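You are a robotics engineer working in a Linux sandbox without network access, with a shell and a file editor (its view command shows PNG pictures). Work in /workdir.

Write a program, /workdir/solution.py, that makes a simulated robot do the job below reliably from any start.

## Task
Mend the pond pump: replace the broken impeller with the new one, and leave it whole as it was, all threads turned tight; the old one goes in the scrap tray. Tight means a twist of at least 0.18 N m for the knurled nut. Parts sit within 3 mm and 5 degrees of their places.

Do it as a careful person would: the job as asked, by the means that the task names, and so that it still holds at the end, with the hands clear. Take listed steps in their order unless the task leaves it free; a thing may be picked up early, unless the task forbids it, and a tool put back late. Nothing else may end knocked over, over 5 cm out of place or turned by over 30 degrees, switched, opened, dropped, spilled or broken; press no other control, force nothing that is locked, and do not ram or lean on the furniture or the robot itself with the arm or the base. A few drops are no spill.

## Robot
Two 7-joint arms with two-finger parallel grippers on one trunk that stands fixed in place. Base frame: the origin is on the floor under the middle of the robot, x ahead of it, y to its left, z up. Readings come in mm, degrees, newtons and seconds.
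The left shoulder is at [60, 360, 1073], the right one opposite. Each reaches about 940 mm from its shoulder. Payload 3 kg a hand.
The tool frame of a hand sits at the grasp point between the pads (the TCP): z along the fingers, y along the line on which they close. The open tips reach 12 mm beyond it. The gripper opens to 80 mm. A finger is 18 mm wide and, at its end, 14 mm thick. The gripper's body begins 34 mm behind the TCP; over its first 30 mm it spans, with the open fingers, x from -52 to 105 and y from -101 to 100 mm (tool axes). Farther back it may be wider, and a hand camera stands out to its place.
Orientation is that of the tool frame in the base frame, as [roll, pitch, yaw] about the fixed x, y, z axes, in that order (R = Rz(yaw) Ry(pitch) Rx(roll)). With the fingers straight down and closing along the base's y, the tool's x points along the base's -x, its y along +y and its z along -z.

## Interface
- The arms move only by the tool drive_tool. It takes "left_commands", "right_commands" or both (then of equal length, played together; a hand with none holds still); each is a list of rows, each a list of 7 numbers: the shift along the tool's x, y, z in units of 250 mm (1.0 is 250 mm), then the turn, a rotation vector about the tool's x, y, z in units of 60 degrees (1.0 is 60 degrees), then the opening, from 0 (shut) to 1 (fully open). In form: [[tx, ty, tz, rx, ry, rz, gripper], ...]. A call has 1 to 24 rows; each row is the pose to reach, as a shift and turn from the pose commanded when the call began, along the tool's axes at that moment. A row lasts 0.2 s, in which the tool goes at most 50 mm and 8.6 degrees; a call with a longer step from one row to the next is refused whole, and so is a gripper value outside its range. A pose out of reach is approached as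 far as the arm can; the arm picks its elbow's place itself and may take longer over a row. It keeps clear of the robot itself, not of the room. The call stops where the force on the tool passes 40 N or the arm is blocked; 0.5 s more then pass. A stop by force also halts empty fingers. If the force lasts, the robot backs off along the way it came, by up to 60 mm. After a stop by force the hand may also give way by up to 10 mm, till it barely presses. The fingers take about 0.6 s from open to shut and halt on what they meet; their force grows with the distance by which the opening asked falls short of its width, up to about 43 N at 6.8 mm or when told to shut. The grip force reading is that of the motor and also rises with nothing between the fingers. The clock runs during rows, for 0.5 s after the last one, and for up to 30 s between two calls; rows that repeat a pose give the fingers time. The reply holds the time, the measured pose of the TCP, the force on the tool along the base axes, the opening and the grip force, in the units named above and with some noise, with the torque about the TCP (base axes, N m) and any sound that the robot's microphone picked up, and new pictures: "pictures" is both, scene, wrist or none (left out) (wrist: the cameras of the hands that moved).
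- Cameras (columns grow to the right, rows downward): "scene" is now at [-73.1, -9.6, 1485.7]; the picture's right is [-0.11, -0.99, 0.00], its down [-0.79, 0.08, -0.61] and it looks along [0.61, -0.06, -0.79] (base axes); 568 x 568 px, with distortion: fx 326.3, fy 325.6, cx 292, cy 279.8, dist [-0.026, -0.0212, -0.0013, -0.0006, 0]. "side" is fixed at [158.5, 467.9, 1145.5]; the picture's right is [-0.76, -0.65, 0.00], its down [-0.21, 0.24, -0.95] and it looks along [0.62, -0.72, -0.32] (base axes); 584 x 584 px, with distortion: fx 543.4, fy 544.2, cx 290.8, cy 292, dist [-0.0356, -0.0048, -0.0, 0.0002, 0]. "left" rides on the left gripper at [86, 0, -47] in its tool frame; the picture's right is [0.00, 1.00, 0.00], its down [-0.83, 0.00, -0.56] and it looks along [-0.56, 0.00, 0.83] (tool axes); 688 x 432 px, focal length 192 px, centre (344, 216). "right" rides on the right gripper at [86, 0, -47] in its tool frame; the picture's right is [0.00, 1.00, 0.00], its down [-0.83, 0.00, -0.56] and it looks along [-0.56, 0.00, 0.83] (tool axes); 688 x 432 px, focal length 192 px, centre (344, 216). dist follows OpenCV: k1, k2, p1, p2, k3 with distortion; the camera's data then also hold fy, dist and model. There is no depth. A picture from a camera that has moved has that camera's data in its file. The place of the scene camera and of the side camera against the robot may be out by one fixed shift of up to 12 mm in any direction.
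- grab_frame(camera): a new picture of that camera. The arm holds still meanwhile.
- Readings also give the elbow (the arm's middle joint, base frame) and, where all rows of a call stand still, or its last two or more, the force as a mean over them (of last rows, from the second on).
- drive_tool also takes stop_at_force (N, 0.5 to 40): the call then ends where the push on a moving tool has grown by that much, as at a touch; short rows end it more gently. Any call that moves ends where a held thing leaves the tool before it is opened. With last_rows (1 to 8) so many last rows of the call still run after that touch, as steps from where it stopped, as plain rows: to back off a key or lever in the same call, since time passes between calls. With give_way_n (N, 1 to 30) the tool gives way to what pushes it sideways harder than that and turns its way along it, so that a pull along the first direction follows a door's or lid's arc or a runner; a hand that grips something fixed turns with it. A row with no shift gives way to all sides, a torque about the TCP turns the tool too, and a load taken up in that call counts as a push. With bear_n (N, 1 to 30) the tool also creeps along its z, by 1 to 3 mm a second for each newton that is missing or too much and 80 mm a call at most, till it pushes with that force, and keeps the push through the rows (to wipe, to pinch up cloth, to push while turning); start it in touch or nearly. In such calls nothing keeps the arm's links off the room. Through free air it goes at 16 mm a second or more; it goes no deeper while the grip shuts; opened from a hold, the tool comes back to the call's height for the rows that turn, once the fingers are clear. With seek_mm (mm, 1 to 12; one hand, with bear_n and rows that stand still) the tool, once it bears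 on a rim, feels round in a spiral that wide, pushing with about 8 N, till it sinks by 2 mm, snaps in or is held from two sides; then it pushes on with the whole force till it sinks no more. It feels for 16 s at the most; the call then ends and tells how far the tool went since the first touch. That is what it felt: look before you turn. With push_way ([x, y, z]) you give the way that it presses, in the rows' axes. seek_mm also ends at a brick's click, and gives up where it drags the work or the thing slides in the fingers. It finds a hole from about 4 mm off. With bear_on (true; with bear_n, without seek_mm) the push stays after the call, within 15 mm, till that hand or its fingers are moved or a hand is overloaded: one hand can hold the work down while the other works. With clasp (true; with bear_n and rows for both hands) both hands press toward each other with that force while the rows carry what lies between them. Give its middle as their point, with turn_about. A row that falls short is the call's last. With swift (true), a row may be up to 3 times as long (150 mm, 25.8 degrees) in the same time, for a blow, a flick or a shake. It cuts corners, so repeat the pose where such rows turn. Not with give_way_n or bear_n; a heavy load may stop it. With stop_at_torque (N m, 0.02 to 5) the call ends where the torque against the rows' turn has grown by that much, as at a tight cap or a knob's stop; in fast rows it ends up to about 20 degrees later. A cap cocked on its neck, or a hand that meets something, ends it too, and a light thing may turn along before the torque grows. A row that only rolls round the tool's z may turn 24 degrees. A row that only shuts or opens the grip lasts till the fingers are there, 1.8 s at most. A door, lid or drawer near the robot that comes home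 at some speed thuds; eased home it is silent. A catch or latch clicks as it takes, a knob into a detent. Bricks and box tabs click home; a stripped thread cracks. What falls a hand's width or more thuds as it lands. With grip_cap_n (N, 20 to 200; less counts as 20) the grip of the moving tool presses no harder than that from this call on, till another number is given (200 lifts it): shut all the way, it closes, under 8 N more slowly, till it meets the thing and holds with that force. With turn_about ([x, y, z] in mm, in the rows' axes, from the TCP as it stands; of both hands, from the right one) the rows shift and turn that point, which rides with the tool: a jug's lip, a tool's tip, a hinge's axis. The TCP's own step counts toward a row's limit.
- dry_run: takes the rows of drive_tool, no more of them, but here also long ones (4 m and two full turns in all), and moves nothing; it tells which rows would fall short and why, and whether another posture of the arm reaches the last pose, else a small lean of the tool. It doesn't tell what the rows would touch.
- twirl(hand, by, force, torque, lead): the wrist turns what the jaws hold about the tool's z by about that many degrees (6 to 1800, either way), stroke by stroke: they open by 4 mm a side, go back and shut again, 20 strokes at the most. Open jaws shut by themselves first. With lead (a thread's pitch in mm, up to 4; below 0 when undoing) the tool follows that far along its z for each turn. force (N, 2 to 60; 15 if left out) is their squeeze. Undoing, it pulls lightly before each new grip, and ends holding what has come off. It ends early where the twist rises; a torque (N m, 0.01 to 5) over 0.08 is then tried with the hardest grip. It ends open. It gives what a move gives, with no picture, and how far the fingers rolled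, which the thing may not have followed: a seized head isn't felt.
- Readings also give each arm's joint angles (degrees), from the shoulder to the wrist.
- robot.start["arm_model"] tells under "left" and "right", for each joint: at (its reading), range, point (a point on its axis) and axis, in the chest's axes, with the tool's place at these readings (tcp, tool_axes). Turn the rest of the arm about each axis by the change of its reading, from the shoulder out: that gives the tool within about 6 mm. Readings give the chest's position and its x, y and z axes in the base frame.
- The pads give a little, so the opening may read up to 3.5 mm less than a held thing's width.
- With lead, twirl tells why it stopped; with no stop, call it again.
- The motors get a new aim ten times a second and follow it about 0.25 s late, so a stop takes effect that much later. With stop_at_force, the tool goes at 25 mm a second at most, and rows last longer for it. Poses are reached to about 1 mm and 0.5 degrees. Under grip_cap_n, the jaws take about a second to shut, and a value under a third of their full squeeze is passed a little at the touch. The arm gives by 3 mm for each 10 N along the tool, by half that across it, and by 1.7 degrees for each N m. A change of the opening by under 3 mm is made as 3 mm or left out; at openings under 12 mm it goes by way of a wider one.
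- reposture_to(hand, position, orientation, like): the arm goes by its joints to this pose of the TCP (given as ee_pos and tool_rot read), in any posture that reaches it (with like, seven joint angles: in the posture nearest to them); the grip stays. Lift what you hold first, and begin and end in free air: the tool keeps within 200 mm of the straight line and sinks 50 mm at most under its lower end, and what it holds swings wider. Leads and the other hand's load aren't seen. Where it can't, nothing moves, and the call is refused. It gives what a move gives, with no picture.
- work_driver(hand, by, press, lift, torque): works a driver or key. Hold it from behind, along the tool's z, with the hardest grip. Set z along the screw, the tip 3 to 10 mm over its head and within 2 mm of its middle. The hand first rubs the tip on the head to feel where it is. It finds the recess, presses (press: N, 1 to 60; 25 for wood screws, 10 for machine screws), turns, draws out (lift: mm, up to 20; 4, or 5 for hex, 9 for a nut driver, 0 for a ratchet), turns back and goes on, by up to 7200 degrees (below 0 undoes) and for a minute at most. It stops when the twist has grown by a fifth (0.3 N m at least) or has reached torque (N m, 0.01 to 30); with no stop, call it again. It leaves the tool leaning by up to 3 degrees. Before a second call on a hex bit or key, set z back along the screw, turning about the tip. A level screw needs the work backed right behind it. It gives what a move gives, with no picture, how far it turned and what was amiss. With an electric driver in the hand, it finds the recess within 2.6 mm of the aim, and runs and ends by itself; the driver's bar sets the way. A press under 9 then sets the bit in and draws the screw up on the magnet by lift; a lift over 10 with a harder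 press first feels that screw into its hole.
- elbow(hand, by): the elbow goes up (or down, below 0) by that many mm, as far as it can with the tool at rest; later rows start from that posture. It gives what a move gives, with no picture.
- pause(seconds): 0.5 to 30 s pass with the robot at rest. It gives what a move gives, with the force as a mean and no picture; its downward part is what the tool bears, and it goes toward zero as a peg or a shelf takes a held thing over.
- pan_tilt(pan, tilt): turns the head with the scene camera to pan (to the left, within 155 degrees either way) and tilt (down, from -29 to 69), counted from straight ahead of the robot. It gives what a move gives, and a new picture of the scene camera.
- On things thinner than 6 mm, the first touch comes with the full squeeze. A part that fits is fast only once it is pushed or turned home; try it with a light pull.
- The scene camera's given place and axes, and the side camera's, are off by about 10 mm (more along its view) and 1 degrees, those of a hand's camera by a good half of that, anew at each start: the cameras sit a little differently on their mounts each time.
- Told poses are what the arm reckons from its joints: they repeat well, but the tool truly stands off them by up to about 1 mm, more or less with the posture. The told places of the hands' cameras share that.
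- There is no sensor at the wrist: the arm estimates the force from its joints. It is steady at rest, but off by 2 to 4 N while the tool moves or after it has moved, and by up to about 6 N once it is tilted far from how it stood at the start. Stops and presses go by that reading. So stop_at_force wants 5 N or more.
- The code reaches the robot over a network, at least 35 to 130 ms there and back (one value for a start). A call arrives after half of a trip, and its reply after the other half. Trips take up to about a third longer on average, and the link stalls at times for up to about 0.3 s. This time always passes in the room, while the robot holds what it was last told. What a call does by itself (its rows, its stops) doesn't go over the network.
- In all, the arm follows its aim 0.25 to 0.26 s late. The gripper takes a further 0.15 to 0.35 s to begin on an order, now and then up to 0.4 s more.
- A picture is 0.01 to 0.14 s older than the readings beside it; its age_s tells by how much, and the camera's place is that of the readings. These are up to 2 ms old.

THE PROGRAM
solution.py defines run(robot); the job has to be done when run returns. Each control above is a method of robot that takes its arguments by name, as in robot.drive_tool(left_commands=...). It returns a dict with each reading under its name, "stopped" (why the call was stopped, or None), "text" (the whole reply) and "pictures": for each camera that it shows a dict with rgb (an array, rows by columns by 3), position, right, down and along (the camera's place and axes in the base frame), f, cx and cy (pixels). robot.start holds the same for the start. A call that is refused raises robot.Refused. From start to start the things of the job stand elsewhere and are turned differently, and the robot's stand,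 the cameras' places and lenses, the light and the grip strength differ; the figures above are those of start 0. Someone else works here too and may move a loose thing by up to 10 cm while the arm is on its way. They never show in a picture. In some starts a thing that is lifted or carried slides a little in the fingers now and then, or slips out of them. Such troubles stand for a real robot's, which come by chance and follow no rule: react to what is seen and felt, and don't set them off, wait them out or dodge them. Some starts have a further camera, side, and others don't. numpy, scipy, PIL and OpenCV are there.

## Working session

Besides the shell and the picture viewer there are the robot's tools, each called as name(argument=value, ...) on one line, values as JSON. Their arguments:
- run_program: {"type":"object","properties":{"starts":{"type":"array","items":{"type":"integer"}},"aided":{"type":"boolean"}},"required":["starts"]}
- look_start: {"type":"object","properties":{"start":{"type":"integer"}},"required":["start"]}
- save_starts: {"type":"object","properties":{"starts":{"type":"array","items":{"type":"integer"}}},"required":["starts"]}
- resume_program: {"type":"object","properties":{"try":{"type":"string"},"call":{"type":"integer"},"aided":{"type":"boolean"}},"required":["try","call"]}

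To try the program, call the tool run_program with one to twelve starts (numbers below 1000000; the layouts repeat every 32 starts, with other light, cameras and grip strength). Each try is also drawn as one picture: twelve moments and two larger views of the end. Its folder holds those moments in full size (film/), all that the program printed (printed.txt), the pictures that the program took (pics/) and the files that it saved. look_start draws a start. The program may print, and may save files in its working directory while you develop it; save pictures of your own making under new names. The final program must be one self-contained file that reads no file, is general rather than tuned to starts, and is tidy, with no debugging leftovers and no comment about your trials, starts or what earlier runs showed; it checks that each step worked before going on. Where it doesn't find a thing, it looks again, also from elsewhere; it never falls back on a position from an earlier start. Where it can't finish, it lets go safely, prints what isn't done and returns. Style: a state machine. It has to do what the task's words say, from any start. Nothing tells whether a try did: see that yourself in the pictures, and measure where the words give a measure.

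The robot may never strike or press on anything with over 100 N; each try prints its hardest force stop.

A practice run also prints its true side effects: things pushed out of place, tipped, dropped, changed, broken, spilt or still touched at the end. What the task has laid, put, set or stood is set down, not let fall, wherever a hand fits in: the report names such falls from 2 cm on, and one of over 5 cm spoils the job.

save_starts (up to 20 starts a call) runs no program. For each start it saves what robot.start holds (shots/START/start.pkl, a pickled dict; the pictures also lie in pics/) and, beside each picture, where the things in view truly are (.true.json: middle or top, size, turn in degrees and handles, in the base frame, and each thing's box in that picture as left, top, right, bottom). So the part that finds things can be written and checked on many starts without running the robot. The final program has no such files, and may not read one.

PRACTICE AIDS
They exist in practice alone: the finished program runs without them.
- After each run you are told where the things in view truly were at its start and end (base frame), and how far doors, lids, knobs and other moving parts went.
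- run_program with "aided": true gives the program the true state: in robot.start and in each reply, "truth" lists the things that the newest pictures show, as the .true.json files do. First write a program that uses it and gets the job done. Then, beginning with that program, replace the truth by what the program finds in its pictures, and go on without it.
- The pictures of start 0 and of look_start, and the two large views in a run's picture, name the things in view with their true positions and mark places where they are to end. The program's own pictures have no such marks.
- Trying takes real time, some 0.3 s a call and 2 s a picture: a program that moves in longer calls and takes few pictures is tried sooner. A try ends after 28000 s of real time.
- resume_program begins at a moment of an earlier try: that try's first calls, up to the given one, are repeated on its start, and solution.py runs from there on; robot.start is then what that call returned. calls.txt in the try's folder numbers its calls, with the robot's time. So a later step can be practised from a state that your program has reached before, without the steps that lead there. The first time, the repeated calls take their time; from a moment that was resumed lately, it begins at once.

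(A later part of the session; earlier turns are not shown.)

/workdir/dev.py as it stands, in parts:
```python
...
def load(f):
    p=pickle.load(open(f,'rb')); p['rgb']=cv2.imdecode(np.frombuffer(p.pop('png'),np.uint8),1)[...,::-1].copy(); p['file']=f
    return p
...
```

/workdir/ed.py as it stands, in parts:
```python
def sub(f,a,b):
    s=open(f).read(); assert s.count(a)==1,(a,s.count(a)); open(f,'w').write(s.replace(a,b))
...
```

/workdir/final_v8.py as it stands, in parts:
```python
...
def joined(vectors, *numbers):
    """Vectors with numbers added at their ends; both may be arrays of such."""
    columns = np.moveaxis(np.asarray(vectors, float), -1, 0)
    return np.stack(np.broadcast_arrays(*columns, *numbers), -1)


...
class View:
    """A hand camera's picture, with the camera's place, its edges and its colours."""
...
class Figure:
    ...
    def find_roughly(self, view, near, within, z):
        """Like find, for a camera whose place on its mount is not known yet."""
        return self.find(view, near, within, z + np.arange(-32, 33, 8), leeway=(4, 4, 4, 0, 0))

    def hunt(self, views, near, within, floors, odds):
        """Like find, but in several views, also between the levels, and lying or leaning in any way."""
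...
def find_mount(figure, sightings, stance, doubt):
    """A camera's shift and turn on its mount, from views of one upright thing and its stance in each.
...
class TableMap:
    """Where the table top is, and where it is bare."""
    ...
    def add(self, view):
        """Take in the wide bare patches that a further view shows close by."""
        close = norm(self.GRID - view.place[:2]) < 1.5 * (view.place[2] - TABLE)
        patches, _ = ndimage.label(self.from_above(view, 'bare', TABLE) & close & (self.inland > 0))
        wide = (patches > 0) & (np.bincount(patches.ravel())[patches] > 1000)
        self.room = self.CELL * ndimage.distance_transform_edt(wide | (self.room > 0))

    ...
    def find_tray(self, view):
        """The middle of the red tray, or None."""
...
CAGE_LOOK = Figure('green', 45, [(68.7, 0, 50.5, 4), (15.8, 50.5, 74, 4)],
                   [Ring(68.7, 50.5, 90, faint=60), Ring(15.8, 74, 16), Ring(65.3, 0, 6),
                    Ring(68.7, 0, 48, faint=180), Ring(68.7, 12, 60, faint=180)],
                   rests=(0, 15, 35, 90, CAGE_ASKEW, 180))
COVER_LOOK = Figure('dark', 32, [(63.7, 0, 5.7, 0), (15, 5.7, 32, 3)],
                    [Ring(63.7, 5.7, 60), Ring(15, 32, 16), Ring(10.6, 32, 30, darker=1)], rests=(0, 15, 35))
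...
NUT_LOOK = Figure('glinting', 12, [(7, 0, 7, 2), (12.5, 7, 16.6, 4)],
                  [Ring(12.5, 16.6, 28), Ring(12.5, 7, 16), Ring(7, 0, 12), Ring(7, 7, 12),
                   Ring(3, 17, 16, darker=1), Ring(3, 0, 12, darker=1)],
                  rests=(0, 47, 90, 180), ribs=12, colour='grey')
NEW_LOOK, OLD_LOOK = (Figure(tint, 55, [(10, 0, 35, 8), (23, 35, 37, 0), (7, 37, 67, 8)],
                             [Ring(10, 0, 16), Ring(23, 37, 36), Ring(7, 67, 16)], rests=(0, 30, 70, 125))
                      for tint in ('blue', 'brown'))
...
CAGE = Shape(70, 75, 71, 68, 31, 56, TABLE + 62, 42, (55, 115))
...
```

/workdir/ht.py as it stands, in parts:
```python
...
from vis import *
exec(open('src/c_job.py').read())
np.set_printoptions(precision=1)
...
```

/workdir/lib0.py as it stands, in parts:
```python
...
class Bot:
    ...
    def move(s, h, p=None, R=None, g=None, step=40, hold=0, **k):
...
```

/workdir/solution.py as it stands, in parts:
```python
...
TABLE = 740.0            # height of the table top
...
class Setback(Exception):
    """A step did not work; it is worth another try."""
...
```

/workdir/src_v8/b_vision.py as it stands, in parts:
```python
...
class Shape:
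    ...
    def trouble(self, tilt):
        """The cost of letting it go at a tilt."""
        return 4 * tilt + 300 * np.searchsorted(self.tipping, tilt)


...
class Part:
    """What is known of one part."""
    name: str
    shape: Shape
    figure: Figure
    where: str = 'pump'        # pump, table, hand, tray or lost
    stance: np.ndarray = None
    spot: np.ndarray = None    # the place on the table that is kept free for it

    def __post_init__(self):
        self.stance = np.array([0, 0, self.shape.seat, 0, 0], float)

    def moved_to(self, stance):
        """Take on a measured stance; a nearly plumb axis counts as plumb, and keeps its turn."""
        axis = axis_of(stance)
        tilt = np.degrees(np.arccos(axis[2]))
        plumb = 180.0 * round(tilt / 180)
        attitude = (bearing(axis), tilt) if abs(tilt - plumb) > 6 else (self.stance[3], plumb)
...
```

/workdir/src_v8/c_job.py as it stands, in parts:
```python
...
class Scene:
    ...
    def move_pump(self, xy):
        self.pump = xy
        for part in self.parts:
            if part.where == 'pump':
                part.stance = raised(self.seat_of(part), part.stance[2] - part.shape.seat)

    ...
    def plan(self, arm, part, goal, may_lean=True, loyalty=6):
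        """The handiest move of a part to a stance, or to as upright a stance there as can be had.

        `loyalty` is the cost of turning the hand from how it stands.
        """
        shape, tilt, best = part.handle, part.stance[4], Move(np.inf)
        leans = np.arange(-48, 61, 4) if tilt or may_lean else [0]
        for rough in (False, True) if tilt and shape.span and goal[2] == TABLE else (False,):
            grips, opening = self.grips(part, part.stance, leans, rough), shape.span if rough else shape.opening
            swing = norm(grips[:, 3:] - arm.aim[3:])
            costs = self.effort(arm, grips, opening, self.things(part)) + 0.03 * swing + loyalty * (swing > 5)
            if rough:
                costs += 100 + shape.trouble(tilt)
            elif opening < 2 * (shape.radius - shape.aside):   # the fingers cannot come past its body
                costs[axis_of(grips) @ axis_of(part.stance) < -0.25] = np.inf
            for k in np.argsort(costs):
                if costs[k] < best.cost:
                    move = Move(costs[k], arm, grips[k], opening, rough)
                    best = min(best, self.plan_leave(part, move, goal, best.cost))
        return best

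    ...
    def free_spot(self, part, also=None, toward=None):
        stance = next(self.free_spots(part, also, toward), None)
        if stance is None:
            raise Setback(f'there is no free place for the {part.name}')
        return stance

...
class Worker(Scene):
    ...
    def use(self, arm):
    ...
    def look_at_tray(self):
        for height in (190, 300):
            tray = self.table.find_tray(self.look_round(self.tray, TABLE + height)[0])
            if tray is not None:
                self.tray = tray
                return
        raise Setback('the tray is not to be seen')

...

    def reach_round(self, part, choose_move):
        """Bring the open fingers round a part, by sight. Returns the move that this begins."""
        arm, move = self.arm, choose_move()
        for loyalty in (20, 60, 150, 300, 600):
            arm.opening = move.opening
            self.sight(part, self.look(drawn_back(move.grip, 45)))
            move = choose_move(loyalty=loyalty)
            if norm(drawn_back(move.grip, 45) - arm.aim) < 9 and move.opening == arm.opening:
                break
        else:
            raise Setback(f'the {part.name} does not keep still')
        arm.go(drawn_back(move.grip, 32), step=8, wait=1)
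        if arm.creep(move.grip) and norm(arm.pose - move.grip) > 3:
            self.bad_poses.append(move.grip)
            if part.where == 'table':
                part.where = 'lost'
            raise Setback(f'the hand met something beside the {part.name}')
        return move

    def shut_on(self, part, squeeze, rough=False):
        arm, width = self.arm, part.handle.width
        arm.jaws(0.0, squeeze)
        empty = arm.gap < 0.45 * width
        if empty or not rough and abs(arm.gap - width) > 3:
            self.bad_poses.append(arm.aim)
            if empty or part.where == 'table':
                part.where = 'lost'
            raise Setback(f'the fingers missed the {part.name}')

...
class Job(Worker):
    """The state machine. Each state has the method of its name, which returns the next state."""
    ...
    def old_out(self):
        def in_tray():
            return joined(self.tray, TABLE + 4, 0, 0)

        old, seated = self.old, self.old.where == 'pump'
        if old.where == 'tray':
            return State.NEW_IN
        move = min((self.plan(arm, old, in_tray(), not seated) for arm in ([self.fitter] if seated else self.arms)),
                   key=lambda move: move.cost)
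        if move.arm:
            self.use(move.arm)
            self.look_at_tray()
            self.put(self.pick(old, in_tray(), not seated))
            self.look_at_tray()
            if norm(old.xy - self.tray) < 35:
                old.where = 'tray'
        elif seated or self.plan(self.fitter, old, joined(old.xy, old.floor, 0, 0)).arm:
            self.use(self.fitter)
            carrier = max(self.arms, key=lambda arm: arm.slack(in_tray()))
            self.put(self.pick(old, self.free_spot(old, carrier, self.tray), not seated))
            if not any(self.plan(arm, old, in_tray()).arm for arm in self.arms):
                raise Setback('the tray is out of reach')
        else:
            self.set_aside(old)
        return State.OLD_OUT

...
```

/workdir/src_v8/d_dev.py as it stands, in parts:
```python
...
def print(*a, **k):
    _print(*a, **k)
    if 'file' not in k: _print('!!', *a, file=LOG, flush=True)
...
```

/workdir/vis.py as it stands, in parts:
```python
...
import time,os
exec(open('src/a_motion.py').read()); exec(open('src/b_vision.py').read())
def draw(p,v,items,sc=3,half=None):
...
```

```bash
cd /workdir && python3 - <<'E'
import json,glob
for f in glob.glob('shots/*/pics/*scene.true.json')[:6]:
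    for t in json.load(open(f)) if isinstance(json.load(open(f)),list) else json.load(open(f))['things']:
        if 'tray' in t['name'] or 'board' in t['name']: print({k:v for k,v in t.items() if k!='box'})
E
cat > /tmp/q.py <<'E'
import json,sys,cv2,numpy as np,glob,pickle
sys.path.insert(0,'/workdir')
import final_v8 as S
np.set_printoptions(precision=1,suppress=True)
P='/workdir/runs/038_start4003/pics/'
def view(n,m=None):
    d=json.load(open(P+'%03d_right.json'%n)); d['rgb']=cv2.imread(P+'%03d_right.png'%n)[...,::-1]
    return S.View(d,m)
pump=np.array([756.,-52])
sg=[]
for n in (10,12,13,15,16):
    v=view(n); f=S.CAGE_LOOK.find_roughly(v,pump,65,S.CAGE.seat); print(n,f[:1]); sg.append((v,f[0][1]))
m,st=S.find_mount(S.CAGE_LOOK,sg,S.joined(pump,S.CAGE.seat,0,0),20); print(m,st)
T=S.TableMap(view(2,m),pump)
for f in sorted(glob.glob(P+'*_right.png')):
    n=int(f.split('/')[-1][:3])
    if 16<n<=235: T.add(view(n,m))
one=lambda p,f,e:np.ones(p.shape[:-1])
vs=[view(n,m) for n in (231,232,234)]
print('old',S.OLD_LOOK.hunt(vs,np.array([740,-300]),100,{S.TABLE},one)[:2])
print('cover',S.COVER_LOOK.hunt(vs,np.array([650,-250]),150,{S.TABLE},one)[:1])
print('cage',S.CAGE_LOOK.find_roughly(view(230,m),np.array([700,-500]),250,S.TABLE)[:1])
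print('nuts',S.NUT_LOOK.hunt(vs,np.array([730,-400]),100,{S.TABLE},one)[:4])
print('tray',T.find_tray(view(235,m)))
pickle.dump(vars(T),open('/tmp/t4003.pkl','wb'))
cv2.imwrite('/tmp/room.png',cv2.resize(np.clip(T.room[90:260,60:180]*6+(T.room[90:260,60:180]>0)*60,0,255).astype(np.uint8),None,fx=4,fy=4,interpolation=0))
E
python3 /tmp/q.py
```

```text
{'name': 'scrap tray', 'top': [807.0, -290.0, 744.0], 'size': [120.0, 100.0], 'yaw': -100.0}
{'name': 'scrap tray', 'centre': [807.0, -290.0, 755.0], 'size': [130.0, 110.0, 30.0], 'yaw': -100.0, 'tilt': 0, 'foot_top_z': [740.0, 770.0]}
{'name': 'scrap tray', 'top': [808.0, -57.0, 744.0], 'size': [120.0, 100.0], 'yaw': -77.0}
{'name': 'parts board', 'centre': [688.0, 459.0, 753.0], 'size': [80.0, 80.0, 26.0], 'yaw': -77.0, 'tilt': 0, 'foot_top_z': [740.0, 766.0]}
{'name': 'scrap tray', 'centre': [808.0, -57.0, 755.0], 'size': [130.0, 110.0, 30.0], 'yaw': -77.0, 'tilt': 0, 'foot_top_z': [740.0, 770.0]}
{'name': 'scrap tray', 'top': [802.0, -302.0, 744.0], 'size': [120.0, 100.0], 'yaw': -95.0}
{'name': 'parts board', 'centre': [733.0, 239.0, 753.0], 'size': [80.0, 80.0, 26.0], 'yaw': -105.0, 'tilt': 0, 'foot_top_z': [740.0, 766.0]}
{'name': 'scrap tray', 'centre': [802.0, -302.0, 755.0], 'size': [130.0, 110.0, 30.0], 'yaw': -95.0, 'tilt': 0, 'foot_top_z': [740.0, 770.0]}
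{'name': 'scrap tray', 'top': [804.0, 73.0, 744.0], 'size': [120.0, 100.0], 'yaw': -76.0}
{'name': 'scrap tray', 'top': [820.0, -185.0, 744.0], 'size': [120.0, 100.0], 'yaw': -89.0}
{'name': 'parts board', 'centre': [811.0, 344.0, 753.0], 'size': [80.0, 80.0, 26.0], 'yaw': -89.0, 'tilt': 0, 'foot_top_z': [740.0, 766.0]}
{'name': 'scrap tray', 'top': [855.0, -45.0, 744.0], 'size': [120.0, 100.0], 'yaw': -78.0}
{'name': 'parts board', 'centre': [741.0, 473.0, 753.0], 'size': [80.0, 80.0, 26.0], 'yaw': -78.0, 'tilt': 0, 'foot_top_z': [740.0, 766.0]}
10 [(0.8470250079938707, array([759.5, -48.8, 793.2,   0. ,   0. ]))]
12 [(0.8850319901274498, array([759.8, -49.3, 793.4,   0. ,   0. ]))]
13 [(0.8408914218913643, array([760.1, -54.2, 793. ,   0. ,   0. ]))]
15 [(0.8749804849311604, array([756.9, -47.2, 793.4,   0. ,   0. ]))]
16 [(0.8340810879446046, array([752.3, -53.5, 793.1,   0. ,   0. ]))]
[-1.4  0.7 -9.5 -0.2  0.1 -0. ] [756.4 -51.6 802.    0.    0. ]
old [(np.float64(0.6173840027963551), array([ 691.1, -308. ,  750.3,   24.8,   70.1])), (np.float64(0.6112618125140674), array([ 691. , -307.8,  750.5,   24.5,   70.2]))]
cover [(np.float64(0.7457974140759984), array([ 642.5, -251.9,  739. ,    0. ,    0. ]))]
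cage [(0.33012814924660494, array([ 711.3, -500.5,  732.5,    0. ,    0. ]))]
nuts [(np.float64(0.6654377581768613), array([ 690.8, -355. ,  739.2,    0. ,    0. ])), (np.float64(0.6654377581768613), array([ 690.8, -355. ,  739.2,    0. ,    0. ])), (np.float64(0.6636340431042621), array([ 691. , -355.4,  738.8,    0. ,    0. ])), (np.float64(0.6636340431042621), array([ 691. , -355.4,  738.8,    0. ,    0. ]))]
tray [ 811.1 -291.5]
```

View /tmp/room.png

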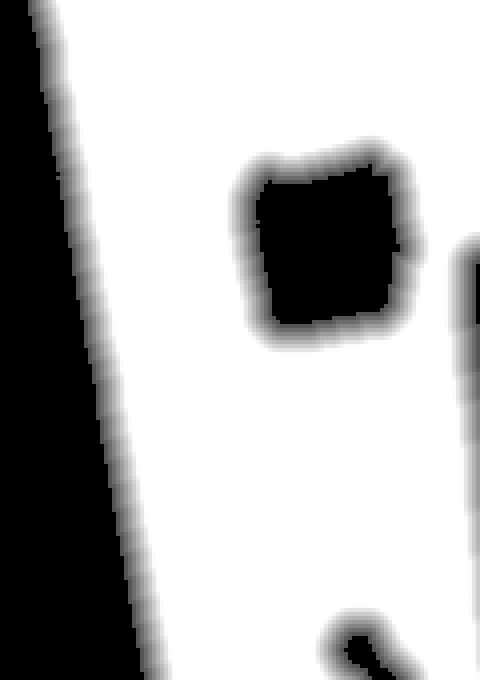

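```bash
cd /workdir && cat ed.py; python3 - <<'E'
from ed import sub
import inspect; print(inspect.signature(sub))
E
cat src/e_inject.py; cat mkres.py; sed -n 1,200p fake.py
```

```text
def sub(f,a,b):
    s=open(f).read(); assert s.count(a)==1,(a,s.count(a)); open(f,'w').write(s.replace(a,b))
def between(f,a,b,new):
    s=open(f).read(); assert s.count(a)==1,(a,s.count(a)); i=s.index(a); j=s.index(b,i+len(a)); open(f,'w').write(s[:i]+new+s[j:])
(f, a, b)


# ================= development only: let parts fall on purpose, to test the recovery
class I: rng = None; plan = {}; armed = None; count = {}
_lift0, _play0 = Job.lift, Arm.play
def _lift(s, part, move):
    if I.rng is None:
        I.rng = np.random.default_rng(int(np.asarray(s.robot.start['pictures']['scene']['rgb']).sum()))
        keys = [(k, w) for k in range(7) for w in ('pump', 'table') if (k, w) != (6, 'pump')]
        p = np.array([WEIGHTS[k] for k, w in keys], float)
        I.plan = {keys[i] for i in I.rng.choice(len(keys), DROPS, replace=False, p=p / p.sum())}
        log('INJECT plan', I.plan)
    key = (s.parts.index(part), part.where); start = s.arm.aim.copy(); I.armed = None
    _lift0(s, part, move)
    if key in I.plan:
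        I.plan.remove(key); I.armed = (start, I.rng.uniform(50, 140))
def _play(s, path, picture=False, **options):
    if I.armed and D.job.held and not options:
        far = [k for k, p in enumerate(path) if norm(p[:3] - I.armed[0][:3]) > I.armed[1]]
        if far:
            I.armed = None; k = far[0]
            if k > 0: _play0(s, path[:k])
            s.opening = s.gap + 10
            _play0(s, [(s.aim + path[k]) / 2, path[k], path[k], path[k], path[k]])
            log('INJECT drop', D.job.held.name, s.pose)
            s.opening = 0.0
            s.reply = dict(s.reply, stopped='the held thing left the tool'); s.take_stock()
            return s.reply['stopped']
    return _play0(s, path, picture, **options)
Job.lift, Arm.play = _lift, _play
WEIGHTS, DROPS = (0.7, 0.7, 1, 1, 1, 2, 4), 3
"""build a dev solution that resumes from a stored picture's state: mkres.py dir pic STATE [last state] [extra code]"""
import sys,pickle,base64,zlib,glob,numpy as np
d,n,state=sys.argv[1],int(sys.argv[2]),sys.argv[3]; stop=sys.argv[4]; extra=sys.argv[5] if len(sys.argv)>5 else 'pass'
st=pickle.load(open(f'data/{d}/v{n:03d}.pkl','rb'))['state']; tb=pickle.load(open(f'data/{d}/table.pkl','rb'))
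blob=base64.b64encode(zlib.compress(pickle.dumps((st,{k:v.astype(np.float16) for k,v in tb.items()})))).decode()
src=''.join(open(f).read() for f in sorted(glob.glob('src/[a-d]_*.py')))
src=src.replace("state, setbacks = State.SURVEY, 0",f"state, setbacks = State.{state}, 0").replace("while state is not State.DONE and",f"while state is not State.{stop} and")
src+=f'''
def run(robot):
    import base64,zlib
    st,tb=pickle.loads(zlib.decompress(base64.b64decode("{blob}")))
    j=D.job=Job(robot)
    for q,v in zip(j.parts,st['parts']): vars(q).update(v)
    for a,v in zip(j.arms,st['arms']): vars(a).update(v)
    vars(j).update(st['job']); j.table=TableMap.__new__(TableMap); vars(j.table).update({{k:v.astype(float) for k,v in tb.items()}})
    j.fitter,j.arm=j.arms[st['fitter']],j.arms[st['arm']]; j.tight=[j.parts[k] for k in st['tight']]
    try:
        exec({extra!r},globals(),dict(j=j)); j.run()
    except Exception: print(traceback.format_exc())
'''
open('solution.py','w').write(src)
"""kinematic fake robot: checks the logic and the planning, not physics or vision"""
import json,glob,pickle,sys,time,traceback
src=''.join(open(f'src/{f}.py').read() for f in ('a_motion','b_vision','c_job')); open('/tmp/sol.py','w').write(src)
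sys.path.insert(0,'/tmp'); import sol; from sol import *
np.set_printoptions(precision=1,suppress=True,linewidth=200)
class P:
    def __init__(s,name,shape,fig,st,where): s.name,s.shape,s.fig,s.where=name,shape,fig,where; s.set(st); s.tw=0
    def set(s,st): s.p=np.array(st[:3],float); s.R=Rotation.from_euler('ZY',st[3:],degrees=True)
    @property
    def st(s):
        a=s.R.apply(UP); t=np.degrees(np.arccos(np.clip(a[2],-1,1))).round(2)
        return joined(s.p,bearing(a) if 1<t<179 else bearing(s.R.apply([1,0,0])),t)
    def bulk(s): return [(x,y,r-1,z-1) for x,y,r,z in Part('',s.shape,s.fig).bulk(s.st)]
class Fake:
    class Refused(Exception): pass
    def __init__(s,n,slip,verbose):
        s.rng=np.random.default_rng(n); s.slip=slip; s.v=verbose; n%=32
        T={t['name']:t for f in sorted(glob.glob(f'shots/{n}/pics/*.true.json')) for t in json.load(open(f))['things']}; s.T=T
        s.start=pickle.load(open(f'shots/{n}/start.pkl','rb'))
        c=T['strainer cage']; s.pump=np.array(c['centre'][:2]); s.home=s.pump.copy(); s.turn=c['yaw']
        t=T['scrap tray']; s.tray=np.array(t.get('top',t.get('centre'))[:2]); s.ty=wrap(t['yaw'],90); s.board=np.array(T['parts board']['centre'][:2]) if 'parts board' in T else np.array([2000.,0])
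        ni=T.get('new impeller'); nxy=np.array(ni['centre'][:2]) if ni else s.board-(130,0); tilt=125 if ni and ni['tilt']>20 else 0
        s.parts=[P('cage',CAGE,CAGE_LOOK,[*s.pump,CAGE.seat,s.turn,0],'pump'),P('cover',COVER,COVER_LOOK,[*s.pump,DECK,s.turn,0],'pump')]
        s.parts+=[P('nut',NUT,NUT_LOOK,[*s.stud(k),NUT.seat,0,0],'pump') for k in range(3)]
        s.parts+=[P('old',IMPELLER,OLD_LOOK,[*s.pump,IMPELLER.seat,0,0],'pump'),P('new',IMPELLER,NEW_LOOK,[*nxy,TABLE+NEW_LOOK.rest_height(tilt),40,tilt],'table')]
        s.arm={h:dict(p=np.array(s.start[h+'_ee_pos']),R=Rotation.from_euler('xyz',s.start[h+'_tool_rot'],degrees=True),gap=80.,held=None,F=0,T=0) for h in ('left','right')}
        s.t=0; s.calls=0; s.pics=0; s.notes=[]; s.slips=0; s.moved=0
    def stud(s,k): return s.pump+51*heading(s.turn+120*k)
    def note(s,t):
        st=[]; f=sys._getframe(1)
        while f:
            if f.f_code.co_filename.endswith('sol.py') and f.f_code.co_name not in('play','go','call','run'): st.append(f.f_code.co_name)
            f=f.f_back
        t+=' @'+'.'.join(st[::-1])
        if t not in s.notes: s.notes.append(t)
        if s.v: print('   ##',t)
    def inland(s,xy):
        d=xy-s.tray; u,v=d@heading(s.ty),d@heading(s.ty+90)
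        return np.minimum(np.minimum(u+262,420-u),np.minimum(v+430,1000-v))
    def reply(s,h,stopped=None,text='',pic=False):
        r=dict(stopped=stopped,text=text+(stopped or ''),time_s=s.t,pictures={h:dict(p=s.arm[h]['p'].copy(),R=s.arm[h]['R'])} if pic else {}); s.pics+=pic; s.calls+=1
        for k,a in s.arm.items(): r.update({k+'_ee_pos':a['p'].round(1),k+'_tool_rot':a['R'].as_euler('xyz',degrees=True).round(1),k+'_finger_gap':a['gap'],k+'_contact_force':[0,0,a['F']],k+'_wrist_torque':[0,0,a['T']],k+'_joint angles':np.zeros(7)})
        if s.v:
            st=[]; f=sys._getframe(1)
            while f:
                if f.f_code.co_filename.endswith('sol.py') and f.f_code.co_name not in('play','go','call','run'): st.append(f.f_code.co_name)
                f=f.f_back
            a=s.arm[h]; print(s.calls,int(s.t),h[0],'.'.join(st[::-1]),a['p'],(a['R']*tool_axes(np.zeros(5))).as_euler('ZYX',degrees=True),a['gap'],stopped or '')
        if s.calls>4000: raise RuntimeError('endless')
        return r
    def reposture_to(s,hand,position,orientation,like=None):
        a=s.arm[hand]; assert a['held'] is None
        if a['p'][2]<TABLE+200: s.note('reposture low')
        a['p']=np.array(position); a['R']=Rotation.from_euler('xyz',orientation,degrees=True); s.t+=4; return s.reply(hand)
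    def floor(s,q):
        d=norm(q.p[:2]-s.pump); st=q.st
        if st[4]<3:
            if q.shape is NUT:
                if min(norm(q.p[:2]-s.stud(k)) for k in range(3))<1.5: return NUT.seat+THREAD,'pump'
            elif d<(3 if q.shape is CAGE else 1.3) and (q.shape is not COVER or abs(wrap(st[3]-s.turn,120))<1.2): return q.shape.seat+2.5*(q.shape is CAGE),'pump'
        base=(DECK+6*(s.parts[1].where=='pump') if d<66 else TABLE+4 if norm(q.p[:2]-s.tray)<55 else TABLE+26 if norm(q.p[:2]-s.board)<40 else TABLE)
        return base+q.fig.rest_height(st[4]),'table'
    def drop(s,q,far):
        t=q.st; tilt=(s.rng.choice(q.fig.rests) if q.shape in(NUT,IMPELLER) else 0) if far else 0 if t[4]<18 else min(q.fig.rests[1:],key=lambda r:abs(r-t[4]))
        for k in range(200):
            xy=t[:2]+s.rng.normal(size=2)*(far+k); q.set([*xy,0,s.rng.uniform(-180,180) if far else t[3],tilt])
            if not far or all(s.inland(c)>25 and norm(c-s.pump)>70+r and norm(c-s.tray)>80+r and norm(c-s.board)>55+r and all(norm(c-o.p[:2])>o.shape.radius+r for o in s.parts if o is not q) for c,r in [(np.array(b[:2]),b[2]) for b in q.bulk()]): break
        z,q.where=s.floor(q); q.p[2]=z
        if not far and t[2]-z>12: s.note(f'{q.name} let fall {t[2]-z:.0f}')
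    def drive_tool(s,left_commands=None,right_commands=None,pictures=None,stop_at_force=None,grip_cap_n=None,bear_n=None,seek_mm=None,**k):
        h='left' if left_commands else 'right'; rows=np.array(left_commands or right_commands); a=s.arm[h]; assert 1<=len(rows)<=24 and np.isfinite(rows).all()
        p0,R0=a['p'].copy(),a['R']; poses=[(p0+R0.apply(r[:3]*250),R0*Rotation.from_rotvec(r[3:6]*60,degrees=True)) for r in rows]
        for (p,R),(q,S) in zip([(p0,R0)]+poses,poses):
            w=(R.inv()*S).as_rotvec(degrees=True)
            if norm(p-q)>50 or norm(w)>(24.01 if norm(w[:2])<0.01 and norm(p-q)<1.01 else 8.6): s.note('REFUSED step'); raise s.Refused('step')
        s.t+=0.7; text=''; a['F']=a['T']=0; arm=s.job.arms[h=='right']
        for (p,R),row in zip(poses,rows):
            s.t+=max(0.2,norm(p-a['p'])/25 if stop_at_force else 0); want=row[6]*80; q=a['held']
            yaw,lean,_=(R*tool_axes(np.zeros(5))).as_euler('ZYX',degrees=True)
            if arm.slack(joined(p,yaw,lean))<-12: s.note('out of reach'); return s.reply(h,None,'out of reach',bool(pictures))
            if abs(wrap(yaw-np.mean(arm.yaw_range(p[:2]))))>160: s.note('wrist limit')
            if norm(p-s.arm['left' if h=='right' else 'right']['p'])<260: s.note('hands near')
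            if q and want>q.shape.width:
                a['held']=None
                if q.where=='hand': s.drop(q,0)
                q=None
            if not q and want<a['gap']:
                for o in s.parts:
                    ax=o.R.apply(UP); d=p-o.p; along=d@ax
                    rough=o.st[4]>3 and o.shape.span and a['gap']>=o.shape.span-1 and want<o.shape.width and norm((d-ax*o.shape.height/2)[:2])<4 and p[2]-tip_depth(lean)<o.p[2]-o.fig.rest_height(o.st[4])+4
                    if rough or want<o.shape.width<a['gap'] and norm(d-along*ax)<(3 if o.st[4]<3 else 12) and o.shape.hold-12<along<o.shape.grip+12 and abs(R.apply([0,1,0])@d)<3:
                        a['held']=q=o; a['rel']=(R.inv().apply(o.p-p),R.inv()*o.R); s.t+=1
                        if not(o.where=='pump' and (o.shape is NUT or o.shape is COVER and any(n.where=='pump' for n in s.parts[2:5]))): o.where='hand'
                        break
            a['gap']=q.shape.width if q else want; stop=None; spin=-(a['R'].inv()*R).as_rotvec(degrees=True)[2]
            if q and q.where=='pump' and q.shape is NUT:
                q.p[2]=min(q.p[2]+spin/360,NUT.seat+THREAD)
                if q.p[2]<NUT.seat: q.p[2]=NUT.seat; a['T']=0.35
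                if q.p[2]>NUT.seat+THREAD-0.03 and p[2]-a['p'][2]>1.5: q.where='hand'; a['rel']=(R.inv().apply(q.p-a['p']),R.inv()*q.R)
                elif p[2]-a['p'][2]>1.5: s.note('pulled at a fast nut')
            elif q and q.where=='pump':
                d=(p-a['p'])[:2]; s.pump=s.pump+d
                for o in s.parts:
                    if o.where=='pump': o.p[:2]+=d
            if q and q.where=='hand':
                q.p=p+R.apply(a['rel'][0]); q.R=R*a['rel'][1]; z,_=s.floor(q)
                if q.p[2]<z-0.3 and (q.p[2]<z-3 or p[2]<a['p'][2]-0.01):
                    if not stop_at_force and not bear_n: s.note(f'{q.name} rammed')
                    p=p+UP*(z-q.p[2]); q.p[2]=z; stop='force'
                for o in s.parts:
                    if o is not q and not(_=='pump' and o.where=='pump'):
                        for x,y,r,top in o.bulk():
                            if norm(q.p[:2]-(x,y))<r+q.shape.radius*0.9 and q.p[2]<top-1: s.note(f'{q.name} hits {o.name}')
                if not stop and s.slips<3 and s.rng.random()<s.slip*norm(p-a['p'])/300:
                    s.slips+=1; s.drop(q,60 if q.shape is NUT else 25); a['held']=None; a['gap']=0; stop='the held thing left the tool'; s.note(f'(slip {q.name} to {q.st})'); a['p'],a['R']=p,R
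                    return s.reply(h,stop,'')
            if not q and a['gap']<5:
                for o in s.parts:
                    top=o.p[2]+o.shape.height+tip_depth(lean)
                    if o.where=='pump' and norm(p[:2]-o.p[:2])<12 and p[2]<top:
                        if stop_at_force: p=p.copy(); p[2]=top; stop='force'
                        elif o.shape is CAGE:
                            a['F']=(top-p[2])*3
                            if a['F']>20 and o.p[2]>CAGE.seat: o.p[2]=CAGE.seat; text='heard: snap\n'
            else:
                pts=hand_points(joined(p,yaw,lean)[None],a['gap'])[0]
                th=[('table',(0,0,9e3,TABLE)),('board',(*s.board,48,TABLE+26)),('housing',(*s.pump,69,DECK-8)),('housing',(*s.pump,64,DECK))]+[('stud',(*s.stud(k),3,STUD_TOP)) for k in range(3)]+[(o.name,b) for o in s.parts if o is not q and (o.st[4]<3 or norm(o.p-p)>90) for b in o.bulk()]
                for n,(x,y,r,top) in th:
                    if ((norm(pts[:,:2]-(x,y))<r)&(pts[:,2]<top-0.5)).any(): s.note(f'hand hits {n}')
            a['p'],a['R']=p,R
            if stop: return s.reply(h,stop,"is now the measured one\n",bool(pictures))
        if s.slip and not s.moved and not a['held'] and s.rng.random()<0.02:
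            L=[o for o in s.parts if o.where=='table' and o.name!='old' and norm(o.p-a['p'])>170]
            if L: o=L[s.rng.integers(len(L))]; s.drop(o,50); s.moved=1; s.note(f'(moved {o.name} to {o.st})')
        return s.reply(h,None,text,bool(pictures))
class FView:
    def __init__(s,p,mount=None): s.p=p['p']
    def remount(s,m): pass
def ffind(fig,view,near,within,floors,tilts=(0,),allowed=None,leeway=None):
    C=[joined(W.pump,TABLE,0,0)] if fig is HOUSING_LOOK else [q.st for q in W.parts if q.fig is fig and q.where!='hand']
    C=[c+joined(W.rng.normal(size=2)*0.15,0,0,0) for c in C if norm(fig.middle(c)[:2]-near)<within and (not allowed or allowed(fig.middle(c)-6*UP,c[2]-fig.rest_height(c[4]),fig.middle(c)-6*UP)>0) and norm(c[:2]-view.p[:2])<(view.p[2]-TABLE+47)*2.2
       and (floors is None or min(abs(c[2]-fig.rest_height(c[4])-f) for f in floors)<8 and min(abs(c[4]-t) for t in tilts)<15)]
    return [(0.8,c) for c in sorted(C,key=lambda c:norm(c[:2]-near))]
def fturn(views,mid,feat): return (W.parts[1].st[3] if feat[0][0] is HOLE_LOOK else W.turn)%120,0.8
def fmap(s,view,pump):
    G=s.GRID; s.inland=W.inland(G); bare=(s.inland>0)&(norm(G-W.pump)>100)&(norm(G-W.tray)>80)&(norm(G-W.board)>58)&(norm(G-W.parts[6].p[:2])>30)&((G-W.pump)@heading(W.ty)<270)
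    for k in (1.1,1.2,1.3): bare&=norm(G-(view.p[:2]-(86,0))*(1-k)-W.pump*k)>70*k
    s.room=s.CELL*ndimage.distance_transform_edt(bare)
sol.View=FView; Figure.find=ffind; Figure.hunt=lambda f,views,near,within,floors,allowed:ffind(f,views[0],near,within,None,allowed=allowed); Figure.refine=lambda f,v,st,l:st
def fnear(f,st): return [q.st for q in W.parts if q.fig is f and q.where!='hand' and norm(q.st[:3]-st[:3])<6]
Figure.score=lambda f,v,st,share=0:(0.8 if st[4] else 0.7)*bool(fnear(f,st)); Figure.refine=lambda f,v,st,l:(fnear(f,st)+[st])[0] if st[4] else st
sol.find_turn=fturn; sol.find_mount=lambda f,si,st,d:(np.zeros(6),si[0][1]); TableMap.__init__=fmap; TableMap.add=lambda s,v:None; TableMap.find_tray=lambda s,v:W.tray.copy()
if __name__=='__main__':
    import io,contextlib
    for n in eval(sys.argv[1]):
        v=len(sys.argv)>3; W=Fake(n,float(sys.argv[2]),v); W.job=Job(W); out=io.StringIO(); t0=time.time()
        with contextlib.redirect_stdout(sys.stdout if v else out):
            try: W.job.run()
            except Exception: print(traceback.format_exc(-4))
        ok=all(q.where=='pump' and abs(q.p[2]-q.shape.seat)<0.1 for q in W.parts if q.name!='old') and norm(W.parts[5].p[:2]-W.tray)<50 and norm(W.pump-W.home)<20
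        print(n,'OK' if ok else 'FAIL',f'{W.calls} calls {W.pics} pics {W.t:.0f}s cpu {time.time()-t0:.0f}')
        for l in W.notes+list(dict.fromkeys(l for l in out.getvalue().splitlines() if 'is mended' not in l)):
            if not ok or not any(w in l for w in ('(slip','(moved','slipped out','not where it was','@free_hand.jaws')): print('     ',l[:150])
```

```bash
cd /workdir && python3 - <<'E'
from ed import sub
C,B='src/c_job.py','src/b_vision.py'
sub(B,"""    spot: np.ndarray = None    # the place on the table that is kept free for it
""","""    spot: np.ndarray = None    # the place on the table that is kept free for it
    failed_grips: tuple = ()   # for each grip that failed since it fell over, whether it was a rough one
""")
sub(C,"""            if rough:
                costs += 100 + shape.trouble(tilt)
""","""            costs += 350 * part.failed_grips.count(rough)
            if rough:
                costs += 100 + shape.trouble(tilt)
""")
sub(C,"""            self.bad_poses.append(move.grip)
            if part.where == 'table':
                part.where = 'lost'
            raise Setback(f'the hand met""","""            self.note_failed_grip(part, move.grip, move.rough)
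            raise Setback(f'the hand met""")
sub(C,"""            self.bad_poses.append(arm.aim)
            if empty or part.where == 'table':
                part.where = 'lost'
""","""            self.note_failed_grip(part, arm.aim, rough)
            if empty:
                part.where = 'lost'
""")
sub(C,"""    def reach_round(self, part, choose_move):
""","""    def note_failed_grip(self, part, pose, rough):
        self.bad_poses.append(pose)
        if part.stance[4]:
            part.failed_grips += (rough,)
        if part.where == 'table':
            part.where = 'lost'

    def reach_round(self, part, choose_move):
""")
sub(C,"""        if move.arm:
            self.use(move.arm)
            self.look_at_tray()""","""        if move.arm and not old.failed_grips:
            self.use(move.arm)
            self.look_at_tray()""")
E
cat src/[a-c]_*.py > /tmp/cur.py; cat > /tmp/q2.py <<'E'
import sys,pickle,numpy as np,types
sys.path.insert(0,'/tmp'); from cur import *
np.set_printoptions(precision=1,suppress=True)
j=Job(types.SimpleNamespace(start=pickle.load(open('/workdir/shots/3/start.pkl','rb'))))
j.table=TableMap.__new__(TableMap); vars(j.table).update(pickle.load(open('/tmp/t4003.pkl','rb')))
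j.fitter=j.arms[1]; j.home=j.bench=np.array([756.,-52]); j.move_pump(j.home); j.tray=np.array([811,-291.5])
for p,s in zip(j.parts,[(711,-500,740,0,0),(642,-252,740,0,0),(691,-355,740,0,0),(735,-400,740,0,0),(680,-405,740,0,0),(691,-308,749.6,24.8,70),(845,107,784,0,125)]): p.where,p.stance='table',np.array(s,float)
o=j.old
for f in ((),(False,),(False,True)):
    o.failed_grips=f
    m=j.plan(j.fitter,o,joined(j.tray,TABLE+4,0,0)); print(f,'tray',round(m.cost),m.grip,m.rough)
    m=j.plan(j.fitter,o,j.free_spot(o,j.fitter,j.tray)); print(f,'spot',round(m.cost),m.grip,m.rough,m.leave,m.stance)
E
python3 /tmp/q2.py; cat src/[a-d]_*.py > solution.py; ./ff.sh 0 32 0.2 | tail -30
```

```text
() tray 875 [ 743.9 -283.6  770.8   24.8    0. ] False
() spot 768 [ 743.9 -283.6  770.8   24.8    0. ] False [ 733.  -211.9  770.8  -65.2    0. ] [ 708.6 -159.   749.6  -65.2   70. ]
(False,) tray 1225 [ 743.9 -283.6  770.8   24.8    0. ] False
(False,) spot 973 [ 718.8 -294.5  754.1   -5.2   -8. ] True [ 721.9 -189.2  754.1   84.8   -8. ] [ 735.4 -217.   749.6  114.8   70. ]
(False, True) tray 1225 [ 743.9 -283.6  770.8   24.8    0. ] False
(False, True) spot 1118 [ 743.9 -283.6  770.8   24.8    0. ] False [ 733.  -211.9  770.8  -65.2    0. ] [ 708.6 -159.   749.6  -65.2   70. ]
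      hand hits board @new_in.install.set_aside.pick.reach_round.creep
18 OK 557 calls 108 pics 1144s cpu 14
      hand hits board @tidy_up.set_aside.pick.reach_round.creep
      hand hits board @tidy_up.set_aside.pick.shut_on.jaws
      hand hits board @nuts_on.install.set_aside.pick.reach_round.creep
      hand hits board @nuts_on.install.set_aside.pick.shut_on.jaws
26 FAIL 439 calls 99 pics 901s cpu 16
      (slip cage to [615.9 385.4 740.  -54.6   0. ]) @cage_off.put.bring_over.travel
      (moved nut to [ 773.6    8.9  756.6 -171.1  180. ]) @nuts_on.screw_down.reach_round_nut.reach_round.creep
      (slip nut to [920.9  56.8 752.5  24.3  90. ]) @nuts_on.install.set_aside.put.bring_over.travel
      Trying to take the cage off: the strainer cage slipped out of the fingers.
      Trying to turn the nuts tight: the knurled nut is not where it was.
      Trying to turn the nuts tight: the knurled nut slipped out of the fingers.
      Trying to turn the nuts tight: the knurled nut is out of reach.
      Not done: turn the nuts tight; slide the pump back to its place; press the cage on
31 OK 518 calls 100 pics 1067s cpu 12
      nut hits cage @tidy_up.set_aside.put.bring_over.travel
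      hand hits cage @tidy_up.set_aside.put.bring_over.travel
      nut hits cage @tidy_up.set_aside.put.feel_down.rise
      hand hits cage @tidy_up.set_aside.put.feel_down.rise
      hand hits cage @tidy_up.set_aside.put.let_go.jaws
      hand hits cage @tidy_up.set_aside.put.let_go
      cover hits cage @tidy_up.set_aside.put.bring_over.travel
      hand hits cage @nuts_on.install.pick.reach_round
      hand hits cage @nuts_on.install.pick.reach_round.creep
      nut hits cage @nuts_on.install.pick.shut_on.jaws
      hand hits cage @nuts_on.install.pick.shut_on.jaws
      nut hits cage @nuts_on.install.bring_over.travel
      hand hits cage @nuts_on.install.bring_over.travel
29 OK
```

```bash
cd /workdir && cat /tmp/f1.txt /tmp/f2.txt | awk '/^[0-9]+ OK/{p=0} /^[0-9]+ FAIL/{p=1} p' | cut -c1-160; grep -n "self.held, part.where, part.stance, part.spot = None" src/c_job.py
```

```text
6 FAIL 407 calls 92 pics 844s cpu 23
      (slip nut to [ 634.1  -10.4  745.1 -149.8   47. ]) @nuts_on.install.bring_over.travel
      (moved cage to [ 602.7 -503.1  740.    49.     0. ]) @tidy_up.locate.examine.scan.look_round.look.travel
      (slip nut to [563.7   0.3 740.    1.9   0. ]) @tidy_up.set_aside.put.bring_over.travel
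      Trying to turn the nuts tight: the knurled nut slipped out of the fingers.
      Trying to turn the nuts tight: the fingers missed the knurled nut.
      Not done: turn the nuts tight; slide the pump back to its place; press the cage on
10 FAIL 321 calls 77 pics 675s cpu 8
      (moved new to [730.7 291.3 740.  -96.6   0. ]) @nuts_off.unscrew.stroke
      (slip old to [ 700.  -112.   784.2   67.   125. ]) @old_out.put.bring_over.travel
      (slip old to [545.6 222.9 784.2 -58.8 125. ]) @old_out.put.bring_over.travel
      Trying to put the broken impeller in the tray: the broken impeller slipped out of the fingers.
      Trying to put the broken impeller in the tray: the tray is out of reach.
      Not done: put the broken impeller in the tray; seat the new impeller; seat the cover; turn the nuts tight; slide the pump back to its place; press the
26 FAIL 439 calls 99 pics 901s cpu 16
      (slip cage to [615.9 385.4 740.  -54.6   0. ]) @cage_off.put.bring_over.travel
      (moved nut to [ 773.6    8.9  756.6 -171.1  180. ]) @nuts_on.screw_down.reach_round_nut.reach_round.creep
      (slip nut to [920.9  56.8 752.5  24.3  90. ]) @nuts_on.install.set_aside.put.bring_over.travel
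      Trying to take the cage off: the strainer cage slipped out of the fingers.
      Trying to turn the nuts tight: the knurled nut is not where it was.
      Trying to turn the nuts tight: the knurled nut slipped out of the fingers.
      Trying to turn the nuts tight: the knurled nut is out of reach.
      Not done: turn the nuts tight; slide the pump back to its place; press the cage on
592:        self.held, part.where, part.stance, part.spot = None, where, stance, None
```

```bash
cd /workdir && python3 - <<'E'
from ed import sub
C='src/c_job.py'
sub(C,"""        self.held, part.where, part.stance, part.spot = None, where, stance, None
""","""        self.held, part.where, part.stance, part.spot, part.failed_grips = None, where, stance, None, ()
""")
E
python3 fake.py "[10]" 0.2 v > /tmp/v10.txt & python3 fake.py "[6]" 0.2 v > /tmp/v6.txt; wait; grep -n -A70 "slip old to \[545" /tmp/v10.txt | grep -v "look_round" | head -60 | cut -c1-170; grep -n -B8 -m2 "missed the" /tmp/v6.txt | cut -c1-170
```

```text
307-305 630 r tidy_up.locate.examine.scan.look_round.look.travel [626.4 -14.8 855. ] [76.4 -0.   0. ] 80.0 
308-306 633 r tidy_up.locate.examine.scan.look_round.look.travel [626.4 -14.8 855. ] [-163.7    0.     0. ] 80.0 
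309-307 635 r tidy_up.set_aside.pick.reach_round.look.travel [603.9   0.8 810.4] [150.2  32.   -0. ] 37.0 
310-308 637 r tidy_up.set_aside.pick.reach_round.look.travel.creep [603.9   0.8 794.1] [150.2  32.   -0. ] 37.0 
311-309 638 r tidy_up.set_aside.pick.reach_round.look.travel [603.9   0.8 794.1] [150.2  32.   -0. ] 37.0 
312-310 639 r tidy_up.set_aside.pick.reach_round [609.8  -2.7 783.1] [150.3  32.   -0. ] 37.0 
313-311 641 r tidy_up.set_aside.pick.reach_round.creep [624.5 -11.1 755.9] [150.3  32.   -0. ] 37.0 
314-312 642 r tidy_up.set_aside.pick.shut_on.jaws [624.5 -11.1 755.9] [150.3  32.   -0. ] 0.0 
315:Trying to turn the nuts tight: the fingers missed the knurled nut.
--
323-319 658 r tidy_up.locate.examine.scan.look_round.look.travel [626.6 -15.  855. ] [-163.6    0.    -0. ] 80.0 
324-320 661 r tidy_up.set_aside.pick.reach_round.look.travel [626.6 -15.  857. ] [-29.8  -0.    0. ] 37.0 
325-321 663 r tidy_up.set_aside.pick.reach_round.look.travel [603.8   0.5 810.4] [-29.8 -32.    0. ] 37.0 
326-322 664 r tidy_up.set_aside.pick.reach_round.look.travel.creep [603.8   0.5 794.1] [-29.8 -32.    0. ] 37.0 
327-323 665 r tidy_up.set_aside.pick.reach_round.look.travel [603.8   0.5 794.1] [-29.8 -32.    0. ] 37.0 
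328-324 667 r tidy_up.set_aside.pick.reach_round [609.8  -2.7 783.1] [-29.8 -32.    0. ] 37.0 
329-325 669 r tidy_up.set_aside.pick.reach_round.creep [624.6 -11.1 756. ] [-29.8 -32.    0. ] 37.0 
330-326 670 r tidy_up.set_aside.pick.shut_on.jaws [624.6 -11.1 756. ] [-29.8 -32.    0. ] 0.0 
331:Trying to turn the nuts tight: the fingers missed the knurled nut.Traceback (most recent call last):
  File "/workdir/fake.py", line 5, in <module>
    np.set_printoptions(precision=1,suppress=True,linewidth=200)
    ^^
NameError: name 'np' is not defined
```

```bash
cd /workdir && sed -i 's/norm((d-ax\*o.shape.height\/2)\[:2\])<4/norm((d-ax*o.shape.height\/2)[:2])<8/' fake.py; python3 fake.py "[10]" 0.2 v > /tmp/v10.txt;  grep -n -A90 "slip old to \[545" /tmp/v10.txt | grep -v "look_round" | head -70 | cut -c1-170
```

```text
230:   ## (slip old to [545.6 222.9 784.2 -58.8 125. ]) @old_out.put.bring_over.travel
231-227 501 l old_out.put.bring_over.travel [562.  233.9 826.6] [-23.  24.   0.] 0 the held thing left the tool
232-Trying to put the broken impeller in the tray: the broken impeller slipped out of the fingers.
233-228 502 l free_hand.jaws [562.  233.9 826.6] [-23.  24.   0.] 8.0 
234-229 503 l free_hand [575.1 228.3 858.6] [-23.  24.   0.] 8.0 
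240-235 517 l old_out.pick.reach_round.look.travel [560.  198.9 815.4] [-28.8  -0.    0. ] 80.0 
241-236 519 l old_out.pick.reach_round.look.travel.creep [560.  198.9 798. ] [-28.8  -0.    0. ] 80.0 
242-237 520 l old_out.pick.reach_round.look.travel [560.  198.9 798. ] [-28.8  -0.    0. ] 80.0 
243-238 521 l old_out.pick.reach_round [560.1 199.1 785. ] [-28.8  -0.    0. ] 80.0 
244-239 523 l old_out.pick.reach_round.creep [560.1 199.1 753. ] [-28.8  -0.    0. ] 80.0 
245-240 525 l old_out.pick.shut_on.jaws [560.1 199.1 753. ] [-28.8  -0.    0. ] 13 
246-241 527 l old_out.put.bring_over.travel [570. 188. 771.] [-28.8  -0.    0. ] 13 
247-242 529 l old_out.put.feel_down.rise [570. 188. 753.] [-28.8  -0.    0. ] 13 force
248-243 530 l old_out.put.let_go.jaws [570. 188. 753.] [-28.8  -0.    0. ] 80.0 
249-244 531 l old_out.put.let_go [570. 188. 785.] [-28.8  -0.    0. ] 80.0 
250-Trying to put the broken impeller in the tray: the tray is out of reach.
251-245 532 l free_hand.jaws [570. 188. 785.] [-28.8  -0.    0. ] 80.0 
252-246 534 l free_hand [570. 188. 820.] [-28.8  -0.    0. ] 80.0 
258-252 548 l old_out.pick.reach_round.look.travel [570.2 188.1 798. ] [-43.8  -0.    0. ] 80.0 
259-253 550 l old_out.pick.reach_round [570. 188. 785.] [-43.8  -0.    0. ] 80.0 
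260-254 552 l old_out.pick.reach_round.creep [570. 188. 753.] [-43.8  -0.    0. ] 80.0 
261-255 554 l old_out.pick.shut_on.jaws [570. 188. 753.] [-43.8  -0.    0. ] 13 
262-256 555 l old_out.put.bring_over.travel [570. 188. 771.] [-43.8  -0.    0. ] 13 
263-257 557 l old_out.put.feel_down.rise [570. 188. 753.] [-43.8  -0.    0. ] 13 force
264-258 558 l old_out.put.let_go.jaws [570. 188. 753.] [-43.8  -0.    0. ] 80.0 
265-259 560 l old_out.put.let_go [570. 188. 785.] [-43.8  -0.    0. ] 80.0 
266-Trying to put the broken impeller in the tray: the tray is out of reach.
267-260 560 l free_hand.jaws [570. 188. 785.] [-43.8  -0.    0. ] 80.0 
268-261 562 l free_hand [570. 188. 820.] [-43.8  -0.    0. ] 80.0 
274-267 576 l old_out.pick.reach_round.look.travel [570.2 187.8 798. ] [-43.8  -0.    0. ] 80.0 
275-268 577 l old_out.pick.reach_round [569.9 188.  785. ] [-43.8  -0.    0. ] 80.0 
276-269 579 l old_out.pick.reach_round.creep [569.9 188.  753. ] [-43.8  -0.    0. ] 80.0 
277-270 581 l old_out.pick.shut_on.jaws [569.9 188.  753. ] [-43.8  -0.    0. ] 13 
278-271 582 l old_out.put.bring_over.travel [569.9 188.  771. ] [-43.8  -0.    0. ] 13 
279-272 585 l old_out.put.feel_down.rise [569.9 188.  753. ] [-43.8  -0.    0. ] 13 force
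280-273 586 l old_out.put.let_go.jaws [569.9 188.  753. ] [-43.8  -0.    0. ] 80.0 
281-274 587 l old_out.put.let_go [569.9 188.  785. ] [-43.8  -0.    0. ] 80.0 
282-Trying to put the broken impeller in the tray: the tray is out of reach.
283-275 588 l free_hand.jaws [569.9 188.  785. ] [-43.8  -0.    0. ] 80.0 
284-276 589 l free_hand [569.9 188.  820. ] [-43.8  -0.    0. ] 80.0 
290-282 603 l old_out.pick.reach_round.look.travel [570.1 187.9 798. ] [-43.8  -0.    0. ] 80.0 
291-283 604 l old_out.pick.reach_round [569.9 188.  785. ] [-43.8  -0.    0. ] 80.0 
292-284 606 l old_out.pick.reach_round.creep [569.9 188.  753. ] [-43.8  -0.    0. ] 80.0 
293-285 608 l old_out.pick.shut_on.jaws [569.9 188.  753. ] [-43.8  -0.    0. ] 13 
294-286 609 l old_out.put.bring_over.travel [570. 188. 771.] [-43.8  -0.    0. ] 13 
295-287 612 l old_out.put.feel_down.rise [570. 188. 753.] [-43.8  -0.    0. ] 13 force
296-288 613 l old_out.put.let_go.jaws [570. 188. 753.] [-43.8  -0.    0. ] 80.0 
297-289 614 l old_out.put.let_go [570. 188. 785.] [-43.8  -0.    0. ] 80.0 
298-Trying to put the broken impeller in the tray: the tray is out of reach.
299-290 615 l free_hand.jaws [570. 188. 785.] [-43.8  -0.    0. ] 80.0 
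300-291 616 l free_hand [570. 188. 820.] [-43.8  -0.    0. ] 80.0 
306-297 630 l old_out.pick.reach_round.look.travel [570.1 188.  798. ] [-43.8  -0.    0. ] 80.0 
307-298 632 l old_out.pick.reach_round [569.9 188.  785. ] [-43.8  -0.    0. ] 80.0 
308-299 634 l old_out.pick.reach_round.creep [569.9 188.  753. ] [-43.8  -0.    0. ] 80.0 
309-300 636 l old_out.pick.shut_on.jaws [569.9 188.  753. ] [-43.8  -0.    0. ] 13 
310-301 637 l old_out.put.bring_over.travel [569.9 188.  771. ] [-43.8  -0.    0. ] 13 
311-302 639 l old_out.put.feel_down.rise [569.9 188.  753. ] [-43.8  -0.    0. ] 13 force
312-303 640 l old_out.put.let_go.jaws [569.9 188.  753. ] [-43.8  -0.    0. ] 80.0 
313-304 642 l old_out.put.let_go [569.9 188.  785. ] [-43.8  -0.    0. ] 80.0 
314-Trying to put the broken impeller in the tray: the tray is out of reach.
315-305 642 l free_hand.jaws [569.9 188.  785. ] [-43.8  -0.    0. ] 80.0 
316-306 644 l free_hand [569.9 188.  820. ] [-43.8  -0.    0. ] 80.0 
--
337:      (slip old to [545.6 222.9 784.2 -58.8 125. ]) @old_out.put.bring_over.travel
```

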